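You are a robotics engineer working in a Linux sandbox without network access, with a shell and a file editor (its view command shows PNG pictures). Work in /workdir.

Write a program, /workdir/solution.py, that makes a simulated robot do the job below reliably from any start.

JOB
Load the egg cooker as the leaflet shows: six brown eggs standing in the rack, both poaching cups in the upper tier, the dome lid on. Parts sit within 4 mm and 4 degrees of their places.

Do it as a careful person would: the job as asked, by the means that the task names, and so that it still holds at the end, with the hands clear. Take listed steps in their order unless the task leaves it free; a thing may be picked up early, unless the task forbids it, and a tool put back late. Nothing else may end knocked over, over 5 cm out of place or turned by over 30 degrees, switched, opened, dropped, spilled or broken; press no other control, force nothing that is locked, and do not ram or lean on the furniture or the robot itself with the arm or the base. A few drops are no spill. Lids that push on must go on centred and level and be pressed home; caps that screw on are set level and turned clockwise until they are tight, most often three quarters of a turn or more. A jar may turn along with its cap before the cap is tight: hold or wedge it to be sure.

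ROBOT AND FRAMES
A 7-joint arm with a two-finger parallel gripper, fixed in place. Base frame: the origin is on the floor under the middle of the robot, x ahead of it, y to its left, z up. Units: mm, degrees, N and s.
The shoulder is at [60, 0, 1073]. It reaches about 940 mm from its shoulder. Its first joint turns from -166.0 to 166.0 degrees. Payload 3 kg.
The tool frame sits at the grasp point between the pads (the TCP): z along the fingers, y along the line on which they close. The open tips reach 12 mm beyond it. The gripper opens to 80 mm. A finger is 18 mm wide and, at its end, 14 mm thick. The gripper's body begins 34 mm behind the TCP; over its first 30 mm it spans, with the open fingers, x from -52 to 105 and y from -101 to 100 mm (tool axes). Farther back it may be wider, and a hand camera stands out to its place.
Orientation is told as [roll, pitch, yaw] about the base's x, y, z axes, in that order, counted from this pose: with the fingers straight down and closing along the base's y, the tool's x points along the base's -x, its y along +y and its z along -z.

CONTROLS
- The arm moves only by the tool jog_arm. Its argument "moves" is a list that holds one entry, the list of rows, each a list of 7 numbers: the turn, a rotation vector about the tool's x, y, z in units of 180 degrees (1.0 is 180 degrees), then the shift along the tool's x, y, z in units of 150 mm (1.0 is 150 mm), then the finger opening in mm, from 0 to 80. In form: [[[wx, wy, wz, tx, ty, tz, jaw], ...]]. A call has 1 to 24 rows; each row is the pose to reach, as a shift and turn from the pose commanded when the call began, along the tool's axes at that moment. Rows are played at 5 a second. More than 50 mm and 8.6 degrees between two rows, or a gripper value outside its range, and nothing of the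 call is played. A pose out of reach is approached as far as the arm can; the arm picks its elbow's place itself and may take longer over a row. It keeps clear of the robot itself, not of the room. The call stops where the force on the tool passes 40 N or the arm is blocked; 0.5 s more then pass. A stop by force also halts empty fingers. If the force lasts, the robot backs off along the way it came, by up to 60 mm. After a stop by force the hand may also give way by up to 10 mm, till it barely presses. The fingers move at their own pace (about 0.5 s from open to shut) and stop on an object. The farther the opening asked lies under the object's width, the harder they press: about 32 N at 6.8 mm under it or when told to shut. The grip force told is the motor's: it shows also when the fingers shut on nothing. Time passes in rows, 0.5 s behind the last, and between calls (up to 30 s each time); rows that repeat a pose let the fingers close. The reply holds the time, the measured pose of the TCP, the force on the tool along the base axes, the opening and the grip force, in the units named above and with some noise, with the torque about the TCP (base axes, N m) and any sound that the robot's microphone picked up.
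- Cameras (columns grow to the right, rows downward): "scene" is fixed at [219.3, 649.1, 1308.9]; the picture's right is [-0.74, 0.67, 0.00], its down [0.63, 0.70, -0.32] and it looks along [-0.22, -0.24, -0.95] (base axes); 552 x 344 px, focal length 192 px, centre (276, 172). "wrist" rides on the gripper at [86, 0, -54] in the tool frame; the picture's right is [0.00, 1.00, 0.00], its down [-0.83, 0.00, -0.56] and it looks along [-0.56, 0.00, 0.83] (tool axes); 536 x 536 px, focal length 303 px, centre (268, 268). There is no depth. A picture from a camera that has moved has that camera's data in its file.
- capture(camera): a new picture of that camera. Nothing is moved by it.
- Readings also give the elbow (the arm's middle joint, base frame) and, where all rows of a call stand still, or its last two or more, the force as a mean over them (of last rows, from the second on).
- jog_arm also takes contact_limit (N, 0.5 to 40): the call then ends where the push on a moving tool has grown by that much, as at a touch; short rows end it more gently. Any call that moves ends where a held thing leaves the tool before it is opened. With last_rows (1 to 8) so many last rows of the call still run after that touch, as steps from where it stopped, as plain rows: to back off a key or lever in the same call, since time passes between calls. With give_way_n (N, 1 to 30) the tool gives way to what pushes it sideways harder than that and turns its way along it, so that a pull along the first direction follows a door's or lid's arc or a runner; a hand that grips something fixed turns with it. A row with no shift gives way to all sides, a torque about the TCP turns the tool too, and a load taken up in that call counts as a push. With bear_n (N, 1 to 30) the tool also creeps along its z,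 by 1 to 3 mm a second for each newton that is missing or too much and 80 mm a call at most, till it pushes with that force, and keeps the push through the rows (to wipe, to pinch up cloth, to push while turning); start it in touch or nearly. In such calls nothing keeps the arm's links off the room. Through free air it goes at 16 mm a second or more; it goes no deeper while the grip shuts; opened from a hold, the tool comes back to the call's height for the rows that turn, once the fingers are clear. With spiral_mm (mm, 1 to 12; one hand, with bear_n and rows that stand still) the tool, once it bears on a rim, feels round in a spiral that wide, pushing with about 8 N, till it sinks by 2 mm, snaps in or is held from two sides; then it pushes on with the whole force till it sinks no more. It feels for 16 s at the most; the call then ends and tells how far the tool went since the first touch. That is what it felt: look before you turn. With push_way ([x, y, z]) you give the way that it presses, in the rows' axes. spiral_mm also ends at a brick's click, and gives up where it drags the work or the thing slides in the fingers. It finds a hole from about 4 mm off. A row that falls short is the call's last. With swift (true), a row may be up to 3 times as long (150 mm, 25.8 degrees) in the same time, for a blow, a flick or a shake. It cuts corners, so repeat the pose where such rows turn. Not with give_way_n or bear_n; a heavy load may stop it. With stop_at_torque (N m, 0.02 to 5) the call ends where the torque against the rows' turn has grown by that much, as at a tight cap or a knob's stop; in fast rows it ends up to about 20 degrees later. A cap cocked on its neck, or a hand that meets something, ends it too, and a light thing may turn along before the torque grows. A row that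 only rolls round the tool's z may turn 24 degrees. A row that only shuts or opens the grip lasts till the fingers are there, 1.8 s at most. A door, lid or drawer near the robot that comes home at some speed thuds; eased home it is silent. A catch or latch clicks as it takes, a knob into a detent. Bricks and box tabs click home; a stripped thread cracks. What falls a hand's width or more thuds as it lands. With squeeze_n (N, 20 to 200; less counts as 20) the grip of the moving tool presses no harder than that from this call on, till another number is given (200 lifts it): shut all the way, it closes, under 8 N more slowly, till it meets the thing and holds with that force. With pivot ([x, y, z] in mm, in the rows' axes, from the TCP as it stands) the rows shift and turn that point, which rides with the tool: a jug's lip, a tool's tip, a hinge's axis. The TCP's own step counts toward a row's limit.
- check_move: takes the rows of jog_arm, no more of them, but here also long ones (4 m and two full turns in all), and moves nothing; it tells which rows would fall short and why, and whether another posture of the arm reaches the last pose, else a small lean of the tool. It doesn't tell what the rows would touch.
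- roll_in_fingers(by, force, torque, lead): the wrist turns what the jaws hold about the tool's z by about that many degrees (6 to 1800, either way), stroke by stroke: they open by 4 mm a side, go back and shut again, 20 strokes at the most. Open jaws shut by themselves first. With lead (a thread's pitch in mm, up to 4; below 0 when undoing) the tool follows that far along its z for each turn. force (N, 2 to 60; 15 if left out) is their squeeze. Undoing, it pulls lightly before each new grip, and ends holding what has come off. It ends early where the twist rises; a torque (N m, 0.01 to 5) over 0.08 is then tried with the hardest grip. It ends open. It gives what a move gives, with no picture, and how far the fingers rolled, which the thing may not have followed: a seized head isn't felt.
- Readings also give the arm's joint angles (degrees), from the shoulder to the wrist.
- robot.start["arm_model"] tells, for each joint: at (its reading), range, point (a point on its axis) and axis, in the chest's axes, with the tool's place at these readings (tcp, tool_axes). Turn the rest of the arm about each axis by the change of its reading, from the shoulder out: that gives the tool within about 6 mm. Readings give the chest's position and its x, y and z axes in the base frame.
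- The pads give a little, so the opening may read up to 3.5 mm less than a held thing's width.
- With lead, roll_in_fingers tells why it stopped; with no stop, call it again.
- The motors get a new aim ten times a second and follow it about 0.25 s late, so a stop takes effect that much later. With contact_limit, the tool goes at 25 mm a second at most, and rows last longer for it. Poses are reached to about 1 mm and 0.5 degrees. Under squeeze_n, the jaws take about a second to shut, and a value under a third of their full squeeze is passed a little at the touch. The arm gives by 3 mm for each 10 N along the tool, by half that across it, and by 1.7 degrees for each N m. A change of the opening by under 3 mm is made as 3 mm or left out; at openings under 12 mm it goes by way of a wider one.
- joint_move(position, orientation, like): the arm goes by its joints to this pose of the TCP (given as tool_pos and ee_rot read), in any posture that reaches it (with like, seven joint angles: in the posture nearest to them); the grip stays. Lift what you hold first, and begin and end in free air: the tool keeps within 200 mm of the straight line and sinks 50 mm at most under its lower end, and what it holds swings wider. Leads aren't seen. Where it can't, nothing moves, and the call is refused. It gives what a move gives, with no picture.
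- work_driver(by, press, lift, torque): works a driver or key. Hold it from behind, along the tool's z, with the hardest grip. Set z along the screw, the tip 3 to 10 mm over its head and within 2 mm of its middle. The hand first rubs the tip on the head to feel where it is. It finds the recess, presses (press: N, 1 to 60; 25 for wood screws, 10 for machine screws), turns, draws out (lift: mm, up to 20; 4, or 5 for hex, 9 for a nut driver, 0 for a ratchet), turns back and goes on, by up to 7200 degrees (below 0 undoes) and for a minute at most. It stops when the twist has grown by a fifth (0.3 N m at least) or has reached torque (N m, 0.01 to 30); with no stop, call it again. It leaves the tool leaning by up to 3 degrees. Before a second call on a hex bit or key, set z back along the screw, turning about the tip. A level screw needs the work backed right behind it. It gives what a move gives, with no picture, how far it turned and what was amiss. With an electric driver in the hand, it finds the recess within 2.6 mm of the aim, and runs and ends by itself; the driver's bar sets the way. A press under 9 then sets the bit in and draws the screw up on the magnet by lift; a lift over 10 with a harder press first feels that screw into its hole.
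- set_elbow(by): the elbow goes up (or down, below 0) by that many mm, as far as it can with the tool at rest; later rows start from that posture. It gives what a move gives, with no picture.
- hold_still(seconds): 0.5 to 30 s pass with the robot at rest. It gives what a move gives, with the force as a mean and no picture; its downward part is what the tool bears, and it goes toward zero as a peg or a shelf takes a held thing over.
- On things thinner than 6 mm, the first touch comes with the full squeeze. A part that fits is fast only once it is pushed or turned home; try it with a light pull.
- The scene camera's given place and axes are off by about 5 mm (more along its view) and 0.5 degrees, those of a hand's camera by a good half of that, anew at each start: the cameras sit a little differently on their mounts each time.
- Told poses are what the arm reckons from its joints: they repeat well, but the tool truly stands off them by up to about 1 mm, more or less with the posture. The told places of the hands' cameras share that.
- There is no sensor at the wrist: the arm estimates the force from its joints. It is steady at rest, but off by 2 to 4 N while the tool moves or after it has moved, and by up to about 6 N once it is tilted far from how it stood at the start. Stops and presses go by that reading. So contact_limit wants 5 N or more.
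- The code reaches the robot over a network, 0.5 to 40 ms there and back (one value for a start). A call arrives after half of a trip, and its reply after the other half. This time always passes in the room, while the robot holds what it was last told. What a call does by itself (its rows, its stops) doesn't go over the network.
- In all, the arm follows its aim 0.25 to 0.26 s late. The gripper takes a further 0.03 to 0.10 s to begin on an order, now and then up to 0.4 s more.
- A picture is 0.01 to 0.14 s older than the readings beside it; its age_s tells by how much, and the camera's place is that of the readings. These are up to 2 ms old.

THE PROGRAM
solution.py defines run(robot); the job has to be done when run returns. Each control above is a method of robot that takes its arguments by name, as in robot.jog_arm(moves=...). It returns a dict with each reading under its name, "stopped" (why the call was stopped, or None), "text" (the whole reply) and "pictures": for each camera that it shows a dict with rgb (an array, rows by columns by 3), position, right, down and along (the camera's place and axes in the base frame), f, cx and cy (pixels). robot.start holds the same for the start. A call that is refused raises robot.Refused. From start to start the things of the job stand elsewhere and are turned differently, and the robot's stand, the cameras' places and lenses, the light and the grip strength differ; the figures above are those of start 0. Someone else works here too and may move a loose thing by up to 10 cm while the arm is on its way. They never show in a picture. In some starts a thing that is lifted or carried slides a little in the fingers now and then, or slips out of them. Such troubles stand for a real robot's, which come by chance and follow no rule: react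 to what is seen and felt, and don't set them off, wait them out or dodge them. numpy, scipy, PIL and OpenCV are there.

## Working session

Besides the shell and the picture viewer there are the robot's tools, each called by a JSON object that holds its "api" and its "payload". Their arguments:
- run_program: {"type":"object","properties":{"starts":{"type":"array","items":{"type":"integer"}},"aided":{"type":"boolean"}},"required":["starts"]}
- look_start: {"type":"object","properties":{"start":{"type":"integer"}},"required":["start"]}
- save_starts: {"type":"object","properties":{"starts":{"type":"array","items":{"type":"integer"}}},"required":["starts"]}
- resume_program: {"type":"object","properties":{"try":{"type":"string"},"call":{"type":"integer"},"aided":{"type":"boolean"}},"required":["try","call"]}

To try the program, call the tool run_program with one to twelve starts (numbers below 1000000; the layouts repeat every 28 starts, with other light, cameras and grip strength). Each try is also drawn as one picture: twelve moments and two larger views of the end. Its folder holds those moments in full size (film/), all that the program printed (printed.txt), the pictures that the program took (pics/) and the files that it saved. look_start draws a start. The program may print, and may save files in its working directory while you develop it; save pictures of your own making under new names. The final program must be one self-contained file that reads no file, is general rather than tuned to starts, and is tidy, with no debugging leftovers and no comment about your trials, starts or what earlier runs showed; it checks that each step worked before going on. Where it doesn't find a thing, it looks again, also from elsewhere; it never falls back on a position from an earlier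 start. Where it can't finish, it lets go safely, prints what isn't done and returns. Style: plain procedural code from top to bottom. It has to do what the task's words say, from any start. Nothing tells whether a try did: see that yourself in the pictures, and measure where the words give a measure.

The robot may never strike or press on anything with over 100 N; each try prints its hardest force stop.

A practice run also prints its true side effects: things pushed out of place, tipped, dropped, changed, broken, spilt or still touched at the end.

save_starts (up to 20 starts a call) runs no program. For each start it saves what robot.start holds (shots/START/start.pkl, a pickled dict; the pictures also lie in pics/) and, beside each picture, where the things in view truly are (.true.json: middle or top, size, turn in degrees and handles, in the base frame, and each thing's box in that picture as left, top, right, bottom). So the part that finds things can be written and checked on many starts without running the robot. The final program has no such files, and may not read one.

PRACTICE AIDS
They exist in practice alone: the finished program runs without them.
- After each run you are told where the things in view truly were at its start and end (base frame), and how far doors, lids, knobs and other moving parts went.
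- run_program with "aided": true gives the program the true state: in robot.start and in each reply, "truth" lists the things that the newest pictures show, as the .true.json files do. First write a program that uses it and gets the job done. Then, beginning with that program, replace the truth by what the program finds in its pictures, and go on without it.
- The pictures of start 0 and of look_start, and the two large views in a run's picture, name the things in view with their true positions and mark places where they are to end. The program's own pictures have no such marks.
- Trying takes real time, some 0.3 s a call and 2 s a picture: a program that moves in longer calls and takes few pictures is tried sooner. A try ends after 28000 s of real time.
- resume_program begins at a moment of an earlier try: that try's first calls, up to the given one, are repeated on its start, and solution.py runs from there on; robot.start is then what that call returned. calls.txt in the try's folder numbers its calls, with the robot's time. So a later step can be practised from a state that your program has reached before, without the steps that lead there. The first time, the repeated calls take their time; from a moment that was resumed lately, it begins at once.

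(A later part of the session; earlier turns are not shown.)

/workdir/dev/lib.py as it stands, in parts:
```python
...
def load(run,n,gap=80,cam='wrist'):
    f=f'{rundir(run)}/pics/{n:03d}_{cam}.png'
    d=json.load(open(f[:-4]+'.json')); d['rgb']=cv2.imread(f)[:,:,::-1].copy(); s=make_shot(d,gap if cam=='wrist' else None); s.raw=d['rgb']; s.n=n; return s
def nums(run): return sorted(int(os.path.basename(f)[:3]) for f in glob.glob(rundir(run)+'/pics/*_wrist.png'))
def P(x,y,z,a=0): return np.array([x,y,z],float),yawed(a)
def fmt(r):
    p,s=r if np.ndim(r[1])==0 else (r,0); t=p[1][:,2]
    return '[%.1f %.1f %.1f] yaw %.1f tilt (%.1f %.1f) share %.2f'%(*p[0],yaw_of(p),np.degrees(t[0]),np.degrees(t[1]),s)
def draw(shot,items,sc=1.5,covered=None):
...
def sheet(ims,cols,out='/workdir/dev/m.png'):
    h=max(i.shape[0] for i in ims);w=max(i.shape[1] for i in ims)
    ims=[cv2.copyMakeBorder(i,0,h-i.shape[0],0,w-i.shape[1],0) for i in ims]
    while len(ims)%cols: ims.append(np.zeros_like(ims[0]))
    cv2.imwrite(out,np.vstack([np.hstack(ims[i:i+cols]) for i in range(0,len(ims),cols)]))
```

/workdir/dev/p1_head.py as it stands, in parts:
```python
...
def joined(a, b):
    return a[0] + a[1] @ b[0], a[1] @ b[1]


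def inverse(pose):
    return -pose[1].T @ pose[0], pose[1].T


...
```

View /workdir/start0/pics/000_scene.png

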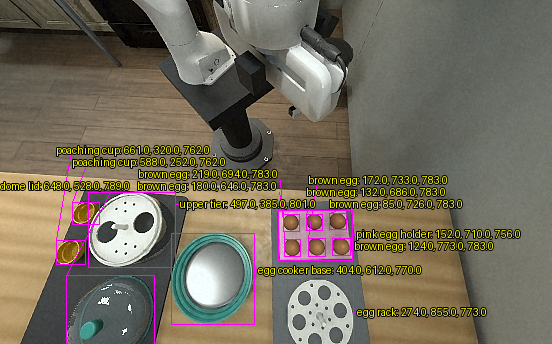

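View /workdir/start0/pics/000_wrist.png

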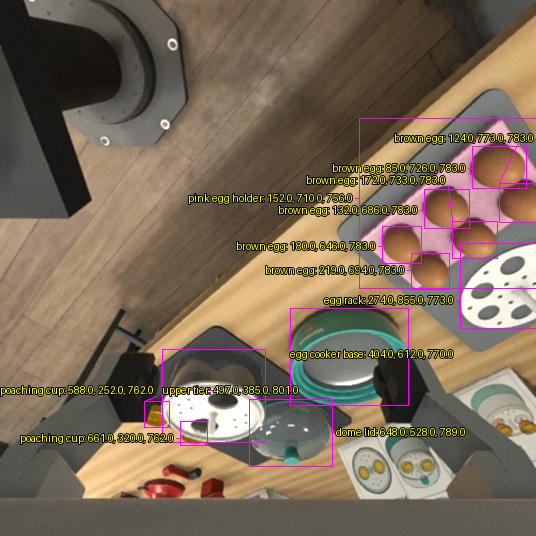

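```bash
cd /workdir && cat dev/t2.py; cat dev/t3.py; cat dev/mont.py; ls runs/009_start1 runs/009_start1/pics | head -30; cat runs/009_start1/printed.txt | cut -c1-220 | head -80; ls shots/0 shots/0/pics
```

```text
exec(open('/workdir/dev/lib.py').read())
import pickle
data=[]
for run,b,by in (('009_start1',(361,582),-42),('009_start3',(378,590),-44)):
    N=nums(run)
    # order: start, survey, rack(pre,lift,over,down,placed), then 5 per egg
    eg=[N[7+5*i:12+5*i] for i in range(6)]
    state.mount=np.zeros(6)
    rs=[load(run,n,48) for n in [N[6]]+[e[4] for e in eg[:5]]+[e[2] for e in eg[:3]]]
    r=fit('rack',P(*b,784,by),rs,(5,5,5,1,1,2),reach=10,calibrate=True); print(run,fmt(r),state.mount.round(2))
    rack=r[0]
    eggs=[(rack[0]+52*heading(by+60*i)+23*UP,np.eye(3)) for i in range(6)]
    for i in range(5):
        shots=[load(run,n,48) for j in range(i,6) for n in ([eg[j][4]] if j==i else [eg[j][2],eg[j][4]])]+[load(run,N[37],48)]
        data.append([state.mount.copy(),eggs[i],shots,rack[0][2]+4,eggs,i])
def cover(zp,eggs,i):
    def f(shot,placed,pixels):
        bad=placed[:,2]<zp+4
        eye=camera(shot)[0]; d=unit(placed-eye)
        for j,e in enumerate(eggs):
            if j!=i:
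                for dz in (-5,7):
                    v=e[0]+dz*UP-eye; bad|=np.linalg.norm(np.cross(d,v),axis=1)<23
        if True: bad|=(pixels[:,1]>310)&(np.abs(pixels[:,0]-268)<70)
        return bad
    return f
for it in range(4):
    M=[]
    for d in data:
        state.mount=d[0]; r=fit('egg',d[1],d[2],(5,5,5,5,5,.01),reach=4,covered=cover(*d[3:])); d[1]=r[0]
        if it==3: print(fmt(r))
        for s in d[2]:
            eye,axes=camera(s); pts,nr=outline('egg',d[1],eye); m=match_edges('egg',d[1],s,2,cover(*d[3:]))
            if len(m.points)<5: continue
            k=[np.abs(pts-p).sum(1).argmin() for p in m.points]
            placed=d[1][0]+m.points@d[1][1].T; miss=((project(s,placed)-m.edges)*m.across).sum(1); sc=s.focal/((placed-eye)@axes[:,2])
            nw=nr[k]@d[1][1].T; ang=np.arccos(nr[k][:,2])
            A=np.zeros((len(k),7+5*len(data)+1)); A[:,:7]=np.cos(ang[:,None]*np.arange(7)); j=7+5*[id(x) for x in data].index(id(d))
            A[:,j:j+3]=nw; A[:,j+3:j+5]=np.cross(placed-d[1][0],nw)[:,:2]; A*=sc[:,None]; A[:,-1]=1
            M.append(np.c_[A,-miss])
    M=np.vstack(M); w=1/np.hypot(.4,M[:,-1]); C=np.zeros((2,M.shape[1])); C[0,[1,3,5]]=1e3; C[0,-1]=-1e3*EGG_SHAPE[[1,3,5]].sum(); C[1,-2]=30
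    Q=np.vstack([M*w[:,None],C]); x=np.linalg.lstsq(Q[:,:-1],Q[:,-1],rcond=None)[0]; EGG_SHAPE=EGG_SHAPE+x[:7]; print(EGG_SHAPE.round(3),x[-1],np.median(np.abs(M[:,-1])),len(M))
a=np.linspace(0,np.pi,181); p=egg_point(np.c_[np.sin(a),0*a,np.cos(a)]); print(p[0],p[-1],p[p[:,0].argmax()])
exec(open('/workdir/dev/lib.py').read())
run='009_start1'; N=nums(run); eg=[N[7+5*i:12+5*i] for i in range(6)]
state.mount=np.array([ 0.92,1.58,-5.63,0.02,-0.18,-0.15])
ims=[]
for n in [eg[2][2],eg[2][4],eg[4][2],eg[4][4],eg[5][4],N[37]]:
    s=load(run,n,44); r=fit('rack',P(361.8,583,785,-42),[s],(3,3,3,.3,.3,2)); print(fmt(r))
    ims.append(draw(s,[('rack',r[0])]+[('egg',(r[0][0]+52*heading(-42+60*i)+23*UP,np.eye(3))) for i in range(2)],1.1))
sheet(ims,3)
import sys,cv2,numpy as np
out,cols,sc=sys.argv[1],int(sys.argv[2]),float(sys.argv[3])
ims=[]
for f in sys.argv[4:]:
    im=cv2.imread(f); im=cv2.resize(im,None,fx=sc,fy=sc,interpolation=cv2.INTER_CUBIC if sc>1 else cv2.INTER_AREA)
    cv2.putText(im,f.split('/')[-1][:-4],(5,18),0,0.55,(0,255,255),1); ims.append(im)
h=max(i.shape[0] for i in ims);w=max(i.shape[1] for i in ims)
ims=[cv2.copyMakeBorder(i,0,h-i.shape[0],0,w-i.shape[1],0) for i in ims]
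while len(ims)%cols: ims.append(np.zeros_like(ims[0]))
cv2.imwrite(out,np.vstack([np.hstack(ims[i:i+cols]) for i in range(0,len(ims),cols)]))
runs/009_start1:
calls.txt
film
film.png
pics
printed.txt
solution.py

runs/009_start1/pics:
000_scene.json
000_scene.png
000_wrist.json
000_wrist.png
004_wrist.json
004_wrist.png
006_wrist.json
006_wrist.png
012_wrist.json
012_wrist.png
015_wrist.json
015_wrist.png
018_wrist.json
018_wrist.png
021_wrist.json
021_wrist.png
026_wrist.json
026_wrist.png
032_wrist.json
032_wrist.png
036_wrist.json
go 4.4 [ 300.  500. 1050.] -> [300.0, 499.7, 1049.8] [-9.9, 0.1, 150.2] F [1.3, -1.2, 1.2] gap 79.9 0.0 None [68.5, -2.2, -3.9, 127.3, -1.3, 45.0, -84.9]
go 7.3 [ 330.  540. 1080.] -> [329.8, 539.6, 1079.7] [0.4, 34.1, -119.6] F [3.3, -1.5, -1.8] gap 79.9 0.0 None [68.3, -2.1, -5.3, 133.0, -7.7, 15.2, -170.4]
go 9.9 [283. 850. 850.] -> [283.0, 849.4, 850.4] [-0.1, 34.0, -104.7] F [1.1, -1.3, -0.8] gap 50.2 0.1 None [74.0, 67.8, 2.1, 55.8, -3.1, 22.4, -178.6]
   T pre egg rack [283.0, 850.0, 773.0] -34.0 0 [748.0, 799.0]
go 11.1 [283. 850. 815.] -> [283.4, 849.8, 815.5] [-0.2, 34.2, -104.7] F [2.1, -1.1, -0.6] gap 50.2 0.0 None [73.9, 73.0, 2.4, 51.5, -3.8, 21.4, -178.3]
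go 12.2 [283. 850. 781.] -> [282.9, 850.0, 780.8] [-0.2, 34.2, -104.7] F [2.5, 0.1, -1.2] gap 50.2 0.0 None [73.8, 79.3, 2.8, 45.0, -4.4, 21.6, -178.2]
go 14.1 [283. 850. 781.] -> [283.0, 850.0, 780.8] [-0.1, 34.2, -104.7] F [2.4, -0.1, -1.2] gap 11.6 23.6 None [73.9, 79.3, 2.7, 45.0, -4.4, 21.6, -178.2]
go 15.3 [283. 850. 880.] -> [282.7, 849.5, 878.7] [-0.2, 34.0, -104.7] F [2.2, -0.5, -1.5] gap 11.6 23.9 None [74.2, 64.3, 1.7, 57.8, -2.4, 23.8, -179.0]
   T lift egg rack [282.0, 850.0, 871.0] -34.0 0 [846.0, 897.0]
go 17.2 [361. 582. 880.] -> [361.1, 581.8, 879.8] [0.1, 33.8, -112.4] F [2.2, -1.3, -0.6] gap 11.6 24.1 None [53.7, 28.9, 7.6, 125.2, -6.6, -7.4, -181.5]
go 18.4 [361. 582. 840.] -> [361.3, 581.3, 839.7] [0.1, 34.2, -112.8] F [0.9, -1.6, -0.7] gap 11.6 23.5 None [56.1, 34.6, 5.0, 123.7, -7.1, -12.2, -180.5]
   T over egg rack [361.0, 582.0, 832.0] -42.0 0 [806.0, 858.0]
go 20.6 [361. 582. 810.] -> [361.9, 581.7, 816.9] [0.0, 34.3, -112.9] F [2.6, -1.3, 1.2] gap 11.6 23.7 stopped in row 8: the force on the tool changed by as much as was asked; the commanded pose now lies on the row's lin
   T down egg rack [361.0, 582.0, 810.0] -42.0 0 [784.0, 835.0]
go 22.2 [361.  582.  816.9] -> [361.5, 581.6, 816.8] [0.0, 34.3, -112.9] F [2.7, -1.9, -1.1] gap 39.6 0.1 None [56.9, 38.0, 4.0, 122.4, -7.6, -14.4, -179.8]
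go 23.3 [361.  582.  906.9] -> [360.6, 582.0, 906.5] [0.1, 34.3, -112.8] F [1.1, 0.3, -1.3] gap 39.6 0.2 None [52.5, 25.4, 8.4, 125.9, -10.6, -5.1, -177.3]
   T placed egg rack [361.0, 582.0, 809.0] -42.0 0 [784.0, 835.0]
go 26.1 [286.5 639.  950. ] -> [286.8, 638.8, 949.9] [-10.0, 1.5, 167.7] F [1.1, -2.4, -0.5] gap 39.6 0.1 None [86.5, 26.3, -17.5, 105.0, 11.2, 40.2, -104.4]
go 28.8 [212. 696. 900.] -> [212.8, 695.5, 900.6] [-0.2, 0.1, 87.8] F [-0.3, -1.3, 1.0] gap 39.6 0.0 None [99.7, 43.3, -28.3, 85.5, 22.6, 57.0, -22.3]
go 29.9 [212. 696. 850.] -> [212.4, 695.8, 849.9] [-0.2, 0.1, 87.8] F [1.9, -0.4, 0.1] gap 53.5 0.2 None [98.1, 47.5, -25.8, 85.7, 23.7, 52.4, -22.9]
   egg {'name': 'brown egg', 'centre': [212.0, 696.0, 783.0], 'size': [42.0, 42.0, 56.0], 'yaw': -47.0, 'tilt': 2, 'foot_top_z': [754.0, 812.0]}
go 31.1 [212. 696. 820.] -> [212.3, 695.7, 819.8] [-0.1, 0.1, 87.8] F [1.7, 0.3, -0.7] gap 53.5 0.0 None [97.9, 50.6, -25.5, 85.1, 25.5, 50.2, -23.8]
go 32.2 [212. 696. 784.] -> [212.1, 695.9, 783.8] [-0.1, 0.1, 87.8] F [0.6, -0.2, 0.3] gap 53.5 0.1 None [96.6, 54.3, -23.7, 83.8, 26.1, 47.5, -23.9]
go 34.3 [212. 696. 784.] -> [212.0, 695.9, 783.7] [-0.1, 0.1, 87.8] F [0.6, 0.1, 0.2] gap 39.6 18.6 None [96.6, 54.3, -23.7, 83.8, 26.1, 47.5, -23.9]
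go 35.5 [212. 696. 885.] -> [212.3, 695.1, 884.4] [-0.1, 0.2, 87.9] F [1.0, 0.5, -0.4] gap 39.6 18.6 None [99.4, 44.5, -27.7, 85.8, 23.1, 55.6, -22.6]
   egg {'name': 'brown egg', 'centre': [212.0, 695.0, 884.0], 'size': [42.0, 42.0, 56.0], 'yaw': -47.0, 'tilt': 2, 'foot_top_z': [855.0, 913.0]}
go 38.4 [399.6 547.2 885. ] -> [399.6, 546.9, 885.2] [-0.1, -0.1, 172.7] F [1.1, 0.1, -1.7] gap 39.6 18.3 None [74.1, 30.7, -17.4, 105.7, 12.6, 45.4, -122.6]
go 39.9 [399.6 547.2 825. ] -> [399.9, 547.5, 824.6] [-0.2, -0.2, 173.1] F [0.9, 1.5, -1.2] gap 39.6 18.2 None [71.8, 37.0, -14.4, 105.2, 14.0, 39.4, -123.8]
   egg {'name': 'brown egg', 'centre': [400.0, 547.0, 824.0], 'size': [42.0, 42.0, 56.0], 'yaw': 39.0, 'tilt': 2, 'foot_top_z': [795.0, 853.0]}
go 42.2 [399.6 547.2 800. ] -> [399.6, 547.6, 807.6] [-0.2, -0.2, 173.1] F [1.0, 0.0, -1.1] gap 39.6 18.6 stopped in row 8: the force on the tool changed by as much as was asked; the commanded pose now lies on the row's 
   egg {'name': 'brown egg', 'centre': [400.0, 547.0, 807.0], 'size': [42.0, 42.0, 56.0], 'yaw': 39.0, 'tilt': 2, 'foot_top_z': [778.0, 836.0]}
go 43.7 [399.6 547.2 807.6] -> [399.7, 547.5, 807.6] [-0.2, -0.2, 173.1] F [0.8, -0.2, -1.3] gap 47.5 0.1 None [71.0, 38.9, -13.6, 104.8, 14.2, 37.8, -124.0]
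go 45.1 [399.6 547.2 822.6] -> [399.7, 547.1, 822.4] [-0.2, -0.1, 173.1] F [1.4, -0.6, -2.0] gap 47.5 0.0 None [71.2, 37.1, -13.8, 105.3, 13.5, 39.1, -123.6]
go 46.0 [399.6 547.2 897.6] -> [399.1, 546.9, 897.5] [-0.2, -0.1, 173.1] F [1.0, -1.0, -2.1] gap 47.5 0.0 None [71.5, 29.0, -14.5, 105.8, 10.0, 46.3, -121.3]
   egg {'name': 'brown egg', 'centre': [400.0, 547.0, 807.0], 'size': [42.0, 42.0, 56.0], 'yaw': 39.0, 'tilt': 2, 'foot_top_z': [778.0, 836.0]}
go 48.8 [169. 740. 900.] -> [169.8, 739.9, 900.1] [-0.1, -0.2, 87.8] F [2.1, -1.4, -1.1] gap 47.5 0.0 None [97.8, 49.2, -23.5, 73.2, 20.1, 61.3, -15.8]
go 49.7 [169. 740. 850.] -> [169.6, 739.8, 850.4] [-0.1, -0.2, 87.8] F [1.2, -0.5, 0.3] gap 53.5 0.0 None [97.9, 53.6, -23.4, 73.5, 22.3, 57.1, -16.8]
   egg {'name': 'brown egg', 'centre': [169.0, 740.0, 783.0], 'size': [42.0, 42.0, 56.0], 'yaw': -47.0, 'tilt': 2, 'foot_top_z': [754.0, 812.0]}
go 50.9 [169. 740. 820.] -> [169.6, 739.8, 820.5] [0.0, -0.2, 87.8] F [1.2, 1.1, -1.6] gap 53.5 0.0 None [97.1, 56.3, -22.2, 72.9, 22.6, 54.9, -16.9]
go 52.0 [169. 740. 784.] -> [168.9, 739.6, 784.4] [-0.1, -0.2, 87.8] F [-0.1, 0.6, 1.1] gap 53.5 0.1 None [96.1, 59.9, -20.8, 71.6, 22.8, 52.2, -16.9]
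go 54.1 [169. 740. 784.] -> [168.9, 739.7, 784.4] [-0.1, -0.2, 87.8] F [-0.1, 1.1, 1.2] gap 39.6 18.3 None [96.2, 59.9, -20.8, 71.6, 22.8, 52.2, -16.8]
go 55.3 [169. 740. 885.] -> [169.6, 739.6, 885.2] [0.0, 0.1, 87.9] F [2.0, -0.1, -2.1] gap 39.6 18.0 None [98.2, 50.7, -24.1, 73.2, 21.3, 60.6, -16.4]
   egg {'name': 'brown egg', 'centre': [169.0, 740.0, 884.0], 'size': [42.0, 42.0, 56.0], 'yaw': -47.0, 'tilt': 2, 'foot_top_z': [855.0, 913.0]}
go 57.3 [410.5 598.1 885. ] -> [410.3, 597.8, 884.9] [0.3, 0.0, 53.2] F [1.2, 0.7, -2.2] gap 39.6 18.3 None [87.3, 43.1, -34.0, 91.3, 28.5, 54.4, -9.6]
go 58.6 [410.5 598.1 825. ] -> [410.4, 598.0, 825.2] [0.2, 0.0, 53.2] F [2.8, -0.1, -1.2] gap 39.6 18.9 None [84.9, 48.4, -30.5, 90.9, 30.4, 49.1, -10.6]
   egg {'name': 'brown egg', 'centre': [411.0, 599.0, 824.0], 'size': [42.0, 42.0, 56.0], 'yaw': -81.0, 'tilt': 2, 'foot_top_z': [795.0, 853.0]}
go 60.9 [410.5 598.1 800. ] -> [411.4, 597.5, 808.3] [0.2, -0.1, 53.2] F [1.4, -0.8, 0.1] gap 39.6 18.1 stopped in row 8: the force on the tool changed by as much as was asked; the commanded pose now lies on the row's li
   egg {'name': 'brown egg', 'centre': [412.0, 598.0, 807.0], 'size': [42.0, 42.0, 56.0], 'yaw': -81.0, 'tilt': 2, 'foot_top_z': [778.0, 836.0]}
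go 62.6 [410.5 598.1 808.3] -> [410.5, 597.6, 808.2] [0.2, -0.1, 53.2] F [2.0, -0.5, 0.0] gap 47.5 0.1 None [84.7, 50.2, -30.1, 90.5, 31.5, 47.9, -11.2]
go 64.0 [410.5 598.1 823.3] -> [410.5, 597.3, 822.6] [0.2, 0.0, 53.2] F [0.8, -0.6, -0.2] gap 47.5 0.2 None [85.0, 48.6, -30.6, 91.0, 30.7, 48.9, -10.8]
go 64.9 [410.5 598.1 898.3] -> [410.9, 597.2, 898.0] [0.2, -0.1, 53.2] F [0.3, 1.1, 0.2] gap 47.5 0.2 None [86.4, 41.3, -32.9, 91.5, 26.1, 54.9, -8.4]
   egg {'name': 'brown egg', 'centre': [411.0, 598.0, 807.0], 'size': [42.0, 42.0, 56.0], 'yaw': -81.0, 'tilt': 2, 'foot_top_z': [778.0, 836.0]}
go 66.7 [167. 653. 900.] -> [168.1, 652.5, 900.0] [-0.3, 0.0, 88.0] F [0.6, -0.3, -0.5] gap 47.5 0.1 None [103.5, 33.7, -25.9, 100.7, 18.1, 49.7, -18.4]
go 67.6 [167. 653. 850.] -> [166.9, 653.3, 849.5] [-0.2, 0.0, 88.0] F [1.5, -0.3, -0.2] gap 53.5 0.0 None [102.6, 38.8, -24.4, 100.6, 21.2, 45.2, -20.1]
   egg {'name': 'brown egg', 'centre': [167.0, 653.0, 783.0], 'size': [42.0, 42.0, 56.0], 'yaw': -47.0, 'tilt': 2, 'foot_top_z': [754.0, 812.0]}
go 68.8 [167. 653. 820.] -> [166.8, 652.8, 819.9] [-0.2, 0.0, 88.0] F [1.9, -1.0, -1.3] gap 53.5 0.0 None [101.4, 41.7, -22.7, 100.2, 22.1, 42.5, -20.7]
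go 69.9 [167. 653. 784.] -> [167.2, 653.0, 783.9] [-0.2, -0.1, 88.0] F [1.5, 0.9, -1.4] gap 53.5 0.1 None [99.8, 45.7, -20.7, 99.0, 23.1, 39.5, -21.2]
go 72.0 [167. 653. 784.] -> [167.1, 653.1, 783.9] [-0.2, -0.1, 88.0] F [1.4, 1.0, -1.3] gap 39.6 18.7 None [99.8, 45.7, -20.7, 99.0, 23.1, 39.4, -21.2]
go 73.2 [167. 653. 885.] -> [167.5, 652.7, 885.3] [-0.2, 0.0, 88.0] F [1.1, -0.7, -1.5] gap 39.6 18.6 None [103.9, 35.3, -26.1, 100.8, 19.6, 48.5, -19.2]
   egg {'name': 'brown egg', 'centre': [168.0, 652.0, 885.0], 'size': [42.0, 42.0, 56.0], 'yaw': -47.0, 'tilt': 2, 'foot_top_z': [855.0, 914.0]}
go 74.8 [371.8 632.9 885. ] -> [372.5, 632.5, 884.9] [0.1, -0.3, 112.6] F [0.6, -0.3, -2.3] gap 39.6 18.6 None [80.7, 41.6, -21.2, 88.4, 17.8, 53.2, -58.9]
go 76.1 [371.8 632.9 825. ] -> [372.0, 632.8, 824.9] [0.0, -0.1, 113.0] F [1.4, 1.4, -1.6] gap 39.6 17.9 None [80.3, 47.5, -20.2, 87.9, 20.1, 48.1, -60.4]
   egg {'name': 'brown egg', 'centre': [372.0, 632.0, 824.0], 'size': [42.0, 42.0, 56.0], 'yaw': -22.0, 'tilt': 2, 'foot_top_z': [795.0, 853.0]}
go 78.3 [371.8 632.9 800. ] -> [372.0, 632.9, 807.9] [0.0, -0.1, 113.0] F [0.1, 0.8, -0.6] gap 39.6 18.2 stopped in row 8: the force on the tool changed by as much as was asked; the commanded pose now lies on the row's l
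   egg {'name': 'brown egg', 'centre': [372.0, 633.0, 807.0], 'size': [42.0, 42.0, 56.0], 'yaw': -22.0, 'tilt': 2, 'foot_top_z': [778.0, 836.0]}
go 79.9 [371.8 632.9 807.9] -> [372.0, 632.9, 807.9] [0.0, -0.1, 113.0] F [0.1, 0.9, -1.1] gap 47.5 0.1 None [79.6, 49.2, -19.4, 87.3, 20.2, 46.8, -60.5]
go 81.2 [371.8 632.9 822.9] -> [372.1, 632.9, 822.7] [0.0, -0.1, 113.1] F [0.5, 1.4, -1.1] gap 47.5 0.0 None [79.8, 47.6, -19.6, 87.8, 19.6, 47.9, -60.2]
go 82.2 [371.8 632.9 897.9] -> [371.7, 631.9, 898.2] [0.0, -0.1, 113.1] F [0.8, 0.3, 0.6] gap 47.5 0.1 None [80.3, 40.1, -20.6, 88.5, 16.3, 54.2, -58.4]
   egg {'name': 'brown egg', 'centre': [372.0, 633.0, 807.0], 'size': [42.0, 42.0, 56.0], 'yaw': -22.0, 'tilt': 2, 'foot_top_z': [778.0, 836.0]}
go 84.9 [126. 785. 900.] -> [127.5, 784.6, 900.6] [0.2, 0.2, 88.0] F [1.8, 0.5, -0.2] gap 47.5 0.1 None [95.4, 60.1, -20.2, 52.2, 18.8, 70.5, -9.6]
go 86.6 [126. 785. 850.] -> [126.5, 784.6, 850.2] [0.2, -0.1, 88.0] F [1.6, 1.0, -0.4] gap 53.5 0.1 None [95.1, 63.4, -18.9, 53.5, 18.8, 65.5, -9.6]
   egg {'name': 'brown egg', 'centre': [125.0, 785.0, 783.0], 'size': [42.0, 42.0, 56.0], 'yaw': -47.0, 'tilt': 2, 'foot_top_z': [754.0, 812.0]}
go 87.8 [125. 785. 820.] -> [125.6, 785.4, 820.2] [0.2, -0.1, 88.0] F [0.1, 0.8, -0.2] gap 53.5 0.0 None [94.5, 66.5, -18.1, 52.1, 18.7, 63.7, -9.4]
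go 88.9 [125. 785. 784.] -> [125.2, 784.7, 784.2] [0.2, -0.1, 88.0] F [1.2, -0.9, 0.4] gap 53.5 0.1 None [93.9, 70.4, -17.2, 50.2, 18.6, 61.5, -9.2]
go 91.0 [125. 785. 784.] -> [125.0, 784.7, 784.1] [0.2, -0.1, 88.0] F [1.3, -0.8, 0.4] gap 39.6 19.0 None [93.9, 70.4, -17.1, 50.2, 18.6, 61.5, -9.2]
go 92.1 [125. 785. 885.] -> [124.9, 784.6, 884.0] [0.2, 0.0, 88.0] F [0.8, 1.8, -0.9] gap 39.6 19.2 None [95.7, 60.8, -20.1, 53.3, 18.9, 68.6, -9.6]
   egg {'name': 'brown egg', 'centre': [125.0, 785.0, 883.0], 'size': [42.0, 42.0, 56.0], 'yaw': -47.0, 'tilt': 2, 'foot_top_z': [854.0, 912.0]}
go 95.0 [322.4 616.8 885. ] -> [322.4, 616.7, 885.4] [0.2, -0.1, 172.7] F [-0.4, 2.7, -0.3] gap 39.6 18.6 None [77.0, 34.2, -11.3, 98.7, 8.5, 48.2, -110.9]
go 96.3 [322.4 616.8 825. ] -> [323.0, 616.6, 824.8] [0.2, -0.1, 172.7] F [0.5, -1.1, -1.0] gap 39.6 18.8 None [75.3, 40.2, -9.4, 98.2, 9.0, 42.5, -111.3]
   egg {'name': 'brown egg', 'centre': [323.0, 617.0, 824.0], 'size': [42.0, 42.0, 56.0], 'yaw': 38.0, 'tilt': 2, 'foot_top_z': [795.0, 853.0]}
shots/0:
pics
start.pkl

shots/0/pics:
000_scene.json
000_scene.png
000_scene.true.json
000_wrist.json
000_wrist.png
000_wrist.true.json
```

```bash
cd /workdir && F=$(ls runs/009_start3/pics/*_wrist.png | sed -n '2,13p'); python dev/mont.py dev/m.png 4 0.8 $F; cat runs/009_start3/printed.txt | grep -v '^$' | tail -22 | cut -c1-200; cat shots/0/pics/000_scene.true.json | head -c 2500
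```

```text
go 201.8 [378. 590. 960.] -> [377.3, 590.3, 959.7] [0.2, 25.2, -118.1] F [0.4, 0.2, -0.2] gap 31.0 22.0 None [57.7, 20.1, 3.9, 118.3, -4.3, 16.6, -176.9]
   T over dome lid [378.0, 590.0, 926.0] -19.0 0 [884.0, 967.0]
go 204.1 [378. 590. 925.] -> [378.0, 590.5, 936.7] [0.2, 25.2, -118.2] F [0.6, 0.4, 5.1] gap 31.0 22.0 stopped in row 9: the force on the tool changed by as much as was asked; the commanded pose now l
   T down dome lid [378.0, 591.0, 903.0] -19.0 0 [862.0, 944.0]
go 205.6 [378.  590.  936.7] -> [378.0, 590.5, 936.8] [0.2, 25.2, -118.1] F [1.4, 1.9, 2.2] gap 60.0 0.1 None [57.3, 22.6, 4.1, 118.4, -5.3, 13.9, -176.2]
go 206.6 [ 378.   590.  1016.7] -> [377.9, 590.2, 1016.6] [0.2, 25.1, -118.1] F [2.1, 0.7, 1.6] gap 60.0 0.1 None [54.8, 14.8, 7.0, 116.6, -4.2, 23.7, -177.2]
   T placed egg cooker base [378.0, 590.0, 770.0] -44.0 0 [740.0, 800.0]
   T placed egg rack [378.0, 590.0, 809.0] -44.0 0 [784.0, 835.0]
   T placed brown egg [365.0, 540.0, 807.0] 10.0 2 [778.0, 836.0]
   T placed brown egg [328.0, 576.0, 807.0] -83.0 2 [778.0, 836.0]
   T placed brown egg [391.0, 641.0, 807.0] -24.0 1 [779.0, 836.0]
   T placed brown egg [340.0, 626.0, 807.0] 37.0 1 [779.0, 835.0]
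   T placed brown egg [428.0, 605.0, 807.0] -84.0 1 [779.0, 835.0]
   T placed brown egg [415.0, 554.0, 807.0] 36.0 0 [779.0, 835.0]
   T placed upper tier [378.0, 591.0, 845.0] -44.0 0 [792.0, 899.0]
   T placed poaching cup [410.0, 560.0, 860.0] -105.0 0 [846.0, 875.0]
   T placed poaching cup [346.0, 621.0, 860.0] -109.0 0 [846.0, 875.0]
   T placed dome lid [378.0, 591.0, 903.0] -19.0 0 [862.0, 944.0]
   T placed pink egg holder [159.0, 723.0, 756.0] -46.0 0 [748.0, 764.0]
   T placed grey cutting board [233.0, 792.0, 744.0] -46.0 0 [740.0, 748.0]
   T placed black cutting board [617.0, 404.0, 744.0] -39.0 0 [740.0, 748.0]
   T placed egg cooker leaflet [649.0, 871.0, 873.0] -44.0 0 [740.0, 1005.0]
{"time_s": 0.0, "things": [{"name": "egg cooker base", "centre": [404.0, 612.0, 770.0], "size": [191.0, 191.0, 60.0], "yaw": -44.0, "tilt": 0, "foot_top_z": [740.0, 800.0], "box": [171, 233, 254, 324]}, {"name": "egg rack", "centre": [274.0, 855.0, 773.0], "size": [160.0, 160.0, 51.0], "yaw": -28.0, "tilt": 0, "foot_top_z": [748.0, 799.0], "box": [287, 279, 353, 344]}, {"name": "brown egg", "centre": [85.0, 726.0, 783.0], "size": [42.0, 42.0, 56.0], "yaw": -41.0, "tilt": 2, "foot_top_z": [754.0, 812.0], "box": [329, 213, 346, 229]}, {"name": "brown egg", "centre": [132.0, 686.0, 783.0], "size": [42.0, 42.0, 56.0], "yaw": -41.0, "tilt": 2, "foot_top_z": [754.0, 812.0], "box": [306, 214, 322, 230]}, {"name": "brown egg", "centre": [180.0, 646.0, 783.0], "size": [42.0, 42.0, 56.0], "yaw": -41.0, "tilt": 2, "foot_top_z": [754.0, 812.0], "box": [283, 214, 299, 231]}, {"name": "brown egg", "centre": [124.0, 773.0, 783.0], "size": [42.0, 42.0, 56.0], "yaw": -41.0, "tilt": 2, "foot_top_z": [754.0, 812.0], "box": [332, 238, 350, 255]}, {"name": "brown egg", "centre": [172.0, 733.0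, 783.0], "size": [42.0, 42.0, 56.0], "yaw": -41.0, "tilt": 2, "foot_top_z": [754.0, 812.0], "box": [308, 238, 325, 256]}, {"name": "brown egg", "centre": [219.0, 694.0, 783.0], "size": [42.0, 42.0, 56.0], "yaw": -41.0, "tilt": 2, "foot_top_z": [754.0, 812.0], "box": [284, 239, 300, 256]}, {"name": "upper tier", "centre": [497.0, 385.0, 801.0], "size": [176.0, 176.0, 107.0], "yaw": -27.0, "tilt": 0, "foot_top_z": [748.0, 855.0], "box": [88, 192, 175, 267]}, {"name": "poaching cup", "centre": [588.0, 252.0, 762.0], "size": [58.0, 58.0, 29.0], "yaw": -47.0, "tilt": 0, "foot_top_z": [748.0, 777.0], "box": [72, 202, 99, 224]}, {"name": "poaching cup", "centre": [661.0, 320.0, 762.0], "size": [58.0, 58.0, 29.0], "yaw": -47.0, "tilt": 0, "foot_top_z": [748.0, 777.0], "box": [56, 240, 85, 264]}, {"name": "dome lid", "centre": [648.0, 528.0, 789.0], "size": [176.0, 176.0, 82.0], "yaw": -47.0, "tilt": 0, "foot_top_z": [748.0, 830.0], "box": [66, 275, 154, 344]}, {"name": "pink egg holder", "centre": [152.0, 710.0, 756.0], "size": [188.0, 124.0, 16.0], "yaw": -40.0, "tilt": 0, "foot_top_z": [748.0, 764.0], "box": [278, 210, 352, 260]}]}
```

View /workdir/dev/m.png

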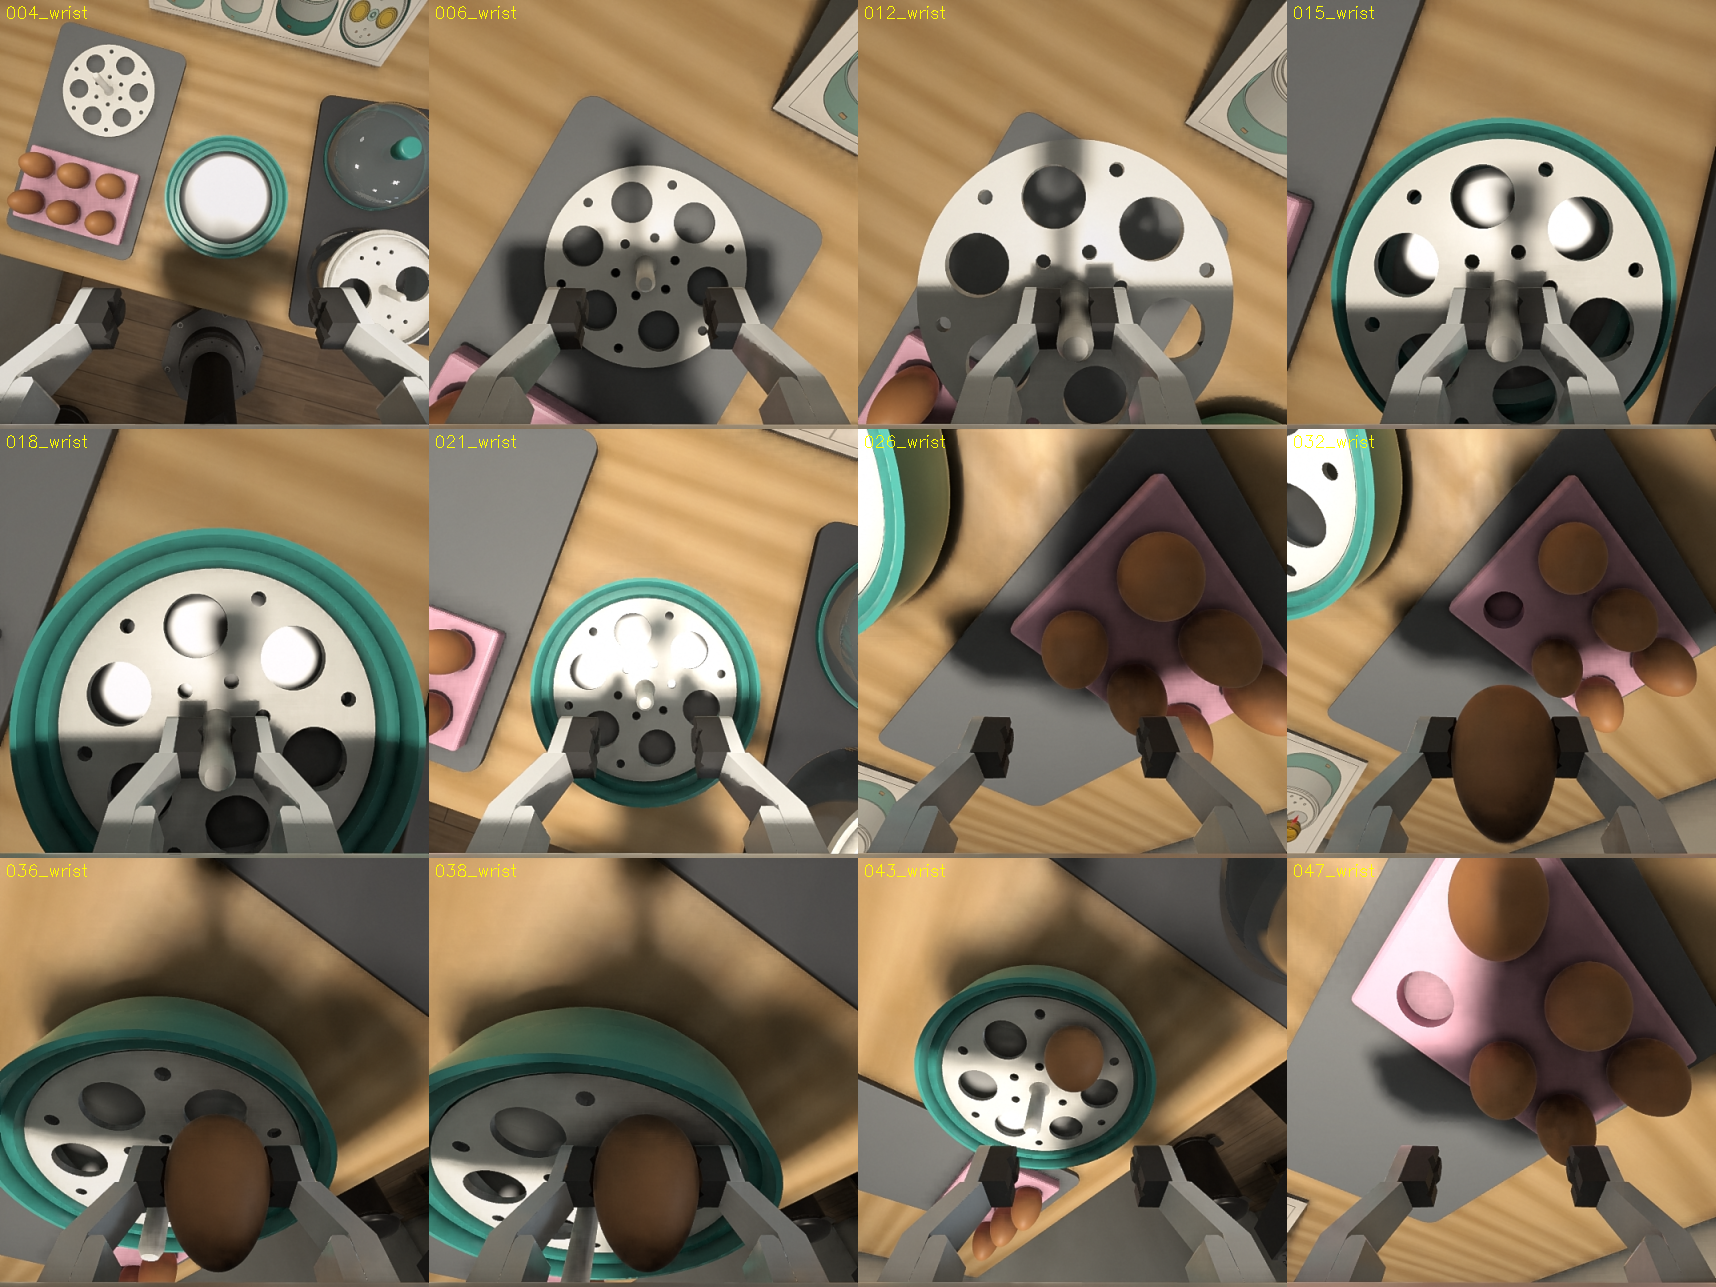

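```bash
cd /workdir && cat > dev/t4.py <<'EOF'
exec(open('/workdir/dev/lib.py').read())
TCPC=np.array([86,0,-54.]); AX=np.array([[0, 1, 0], [-0.827, 0, -0.562], [-0.562, 0, 0.827]]).T
def toolpose(s):
    R=s.told[1]@np.linalg.inv(AX); return s.told[0]-R@TCPC,R
data=[]
for run,b,by in (('009_start1',(361,582),-42),('009_start3',(378,590),-44)):
    N=nums(run)
    eg=[N[7+5*i:12+5*i] for i in range(6)]
    state.mount=np.zeros(6)
    rs=[load(run,n,48) for n in [N[6]]+[e[4] for e in eg[:5]]+[e[2] for e in eg[:3]]]
    r=fit('rack',P(*b,784,by),rs,(5,5,5,1,1,2),reach=10,calibrate=True); print(run,fmt(r),state.mount.round(2))
    for i in range(6):
        shots=[]
        for n in eg[i][1:3]:
            s=load(run,n,40); tp=toolpose(s); s.told=joined(inverse(tp),s.told); shots.append(s)
        data.append([state.mount.copy(),(np.array([0,0,1. if i<5 else 5.5]),HAND_DOWN.copy()),shots])
def setk(k,q=0):
    t=np.linspace(0,np.pi,400); r=np.sin(t)**(1+q)*(1-k*np.cos(t)); r*=21/r.max(); z=28*np.cos(t)
    a=np.linspace(0,np.pi,181); h=(np.sin(a)[:,None]*r+np.cos(a)[:,None]*z).max(1)
    A=np.cos(a[:,None]*np.arange(7)); c=np.linalg.lstsq(A,h,rcond=None)[0]; return c,np.abs(A@c-h).max()
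for k in (0.05,0.1,0.13,0.16,0.2):
    EGG_SHAPE,e=setk(k); out=[]
    for d in data:
        state.mount=d[0]; r=fit('egg',d[1],d[2],(4,4,4,4,4,.01),reach=12); out.append([*r[0][0],*np.degrees(r[0][1][:2,2]),r[1]])
    print(k,EGG_SHAPE.round(3),e,np.mean(out,0).round(2),np.std(out,0).round(2))
EGG_SHAPE,e=setk(.13); ims=[]
for d in data[::2]:
    state.mount=d[0]; r=fit('egg',d[1],d[2],(4,4,4,4,4,.01),reach=12); print(fmt(r))
    ims+=[draw(s,[('egg',r[0])],2)[560:,340:740] for s in d[2]]
sheet(ims,4)
EOF
python dev/t4.py
```

```text
009_start1 [361.8 583.0 785.1] yaw -42.3 tilt (0.4 -0.2) share 0.60 [ 0.92  1.58 -5.63  0.02 -0.18 -0.15]
009_start3 [377.2 591.1 785.2] yaw -44.2 tilt (0.0 -0.2) share 0.56 [ 0.27  0.12 -0.58  0.28 -0.48  0.31]
0.05 [ 2.4619e+01 -2.5700e-01  3.4960e+00  2.9300e-01 -1.1900e-01 -4.2000e-02
  4.0000e-03] 0.006837447761224524 [-0.66  0.28  2.52 -1.34 -0.19  0.62] [0.48 0.23 1.96 2.11 0.82 0.04]
0.1 [ 2.4599e+01 -5.1000e-01  3.5110e+00  5.8400e-01 -1.0400e-01 -8.3000e-02
 -1.0000e-02] 0.015088460262774106 [-1.72  0.23  2.53 -5.31 -0.48  0.74] [0.44 0.18 1.98 2.97 0.4  0.08]
0.13 [ 2.4582e+01 -6.6000e-01  3.5240e+00  7.5600e-01 -9.1000e-02 -1.0700e-01
 -2.2000e-02] 0.020899867679744943 [-1.7   0.21  2.26 -4.62 -0.54  0.78] [0.43 0.19 2.06 2.25 0.57 0.1 ]
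0.16 [24.562 -0.807  3.54   0.925 -0.075 -0.131 -0.037] 0.027202190062403986 [-1.26  0.19  1.76 -2.3  -0.28  0.77] [0.62 0.19 2.18 1.25 0.63 0.1 ]
0.2 [24.529 -0.999  3.564  1.145 -0.048 -0.161 -0.062] 0.03693103270337872 [-0.7   0.19  1.12  0.58 -0.18  0.7 ] [1.03 0.23 2.44 1.45 1.07 0.07]
[-0.8 0.0 1.2] yaw 2.8 tilt (-5.5 -0.1) share 0.81
[-1.0 -0.0 1.5] yaw 19.1 tilt (-6.0 -1.0) share 0.75
[-1.7 -0.1 2.8] yaw -81.2 tilt (2.0 -1.7) share 0.62
[-2.3 0.4 0.7] yaw 4.0 tilt (-4.9 -0.2) share 0.90
[-1.9 0.4 1.0] yaw 13.3 tilt (-5.2 -0.6) share 0.93
[-1.2 0.3 0.9] yaw 13.7 tilt (-5.1 -0.6) share 0.80
```

View /workdir/dev/m.png

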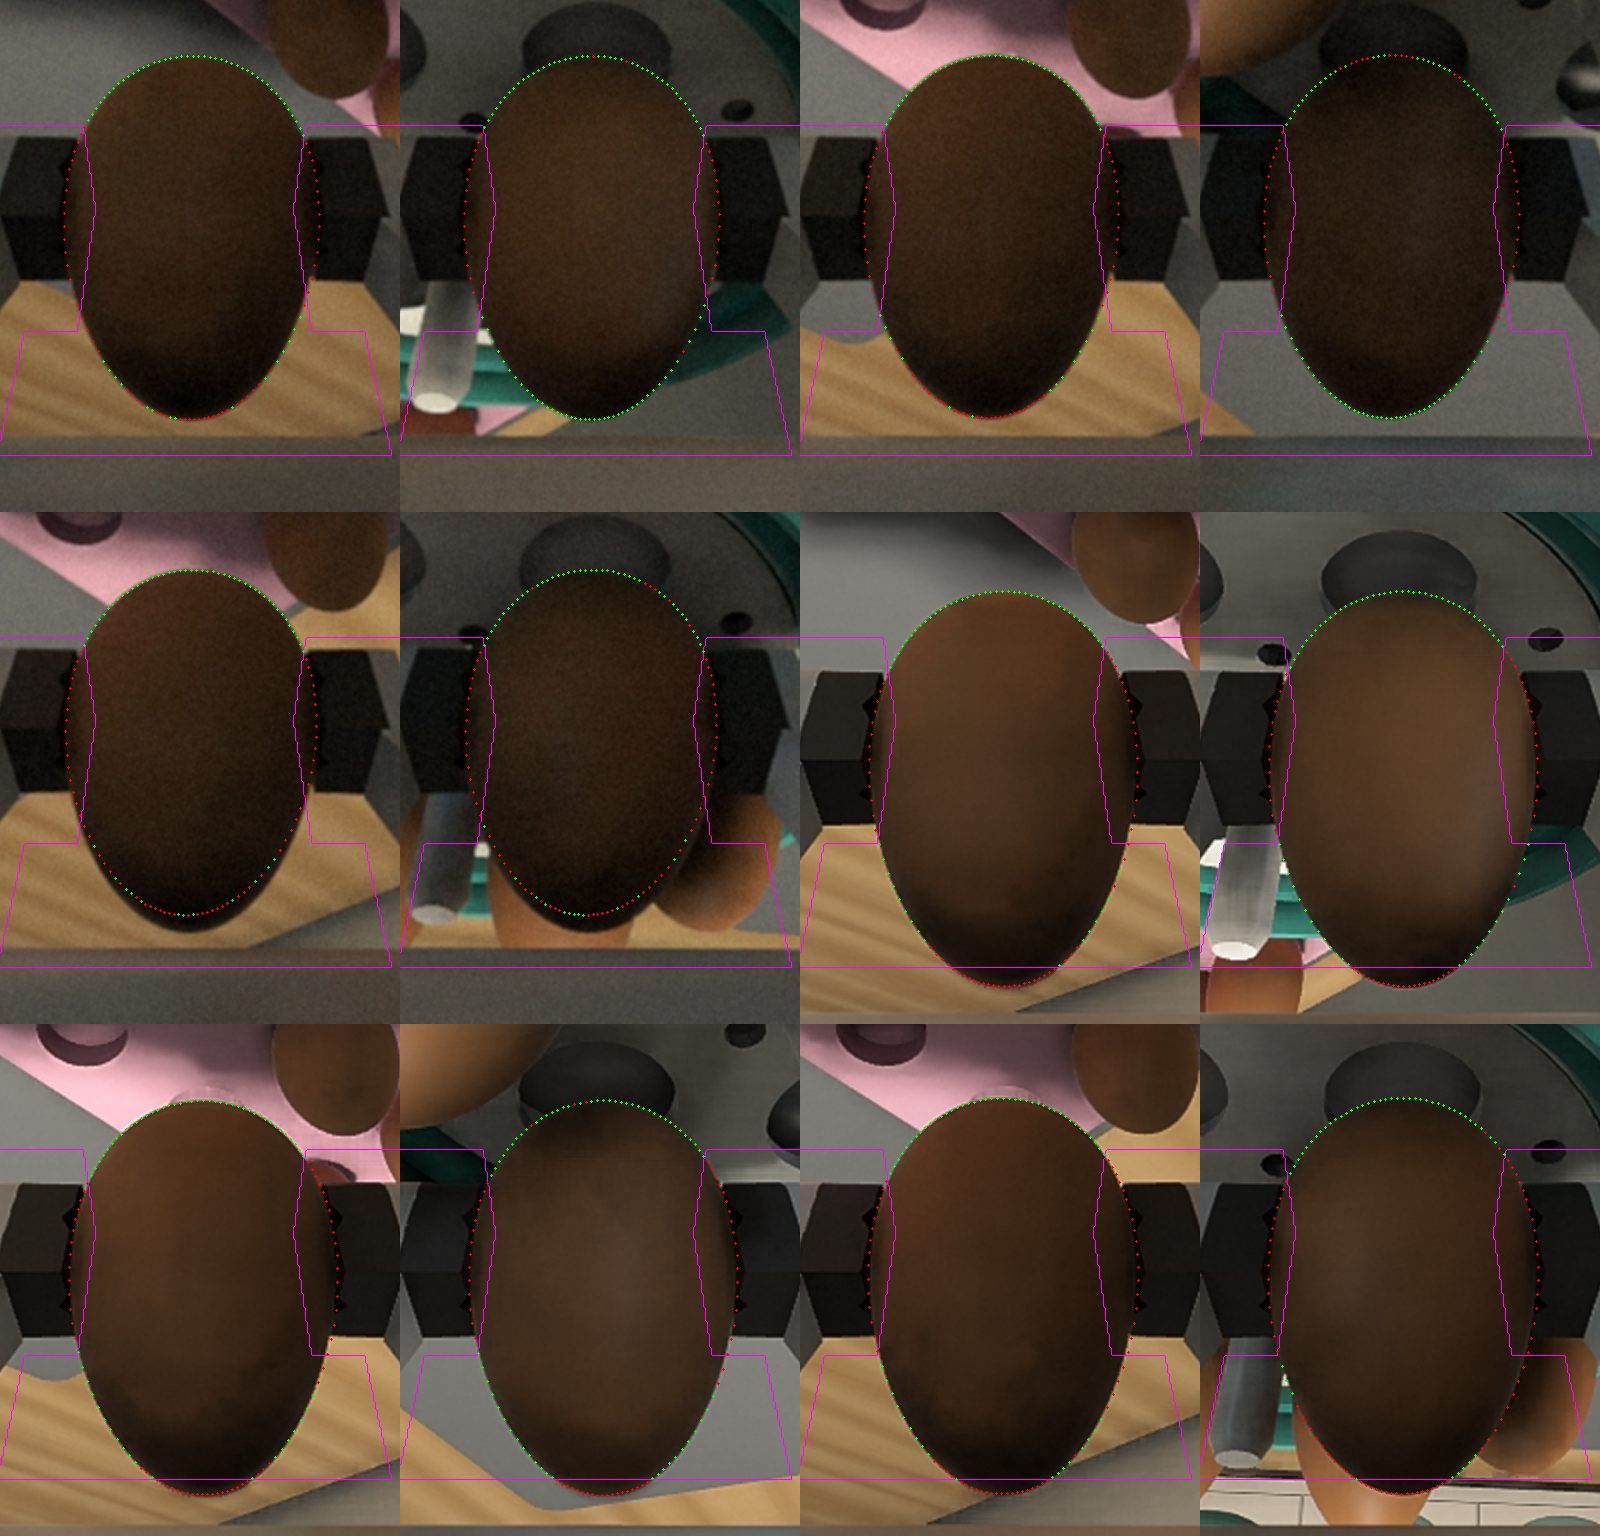

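```bash
cd /workdir && F=$(ls runs/009_start3/pics/*_wrist.png | sed -n '38,61p'); python dev/mont.py dev/m.png 6 0.62 $F
```

```text
(no output)
```

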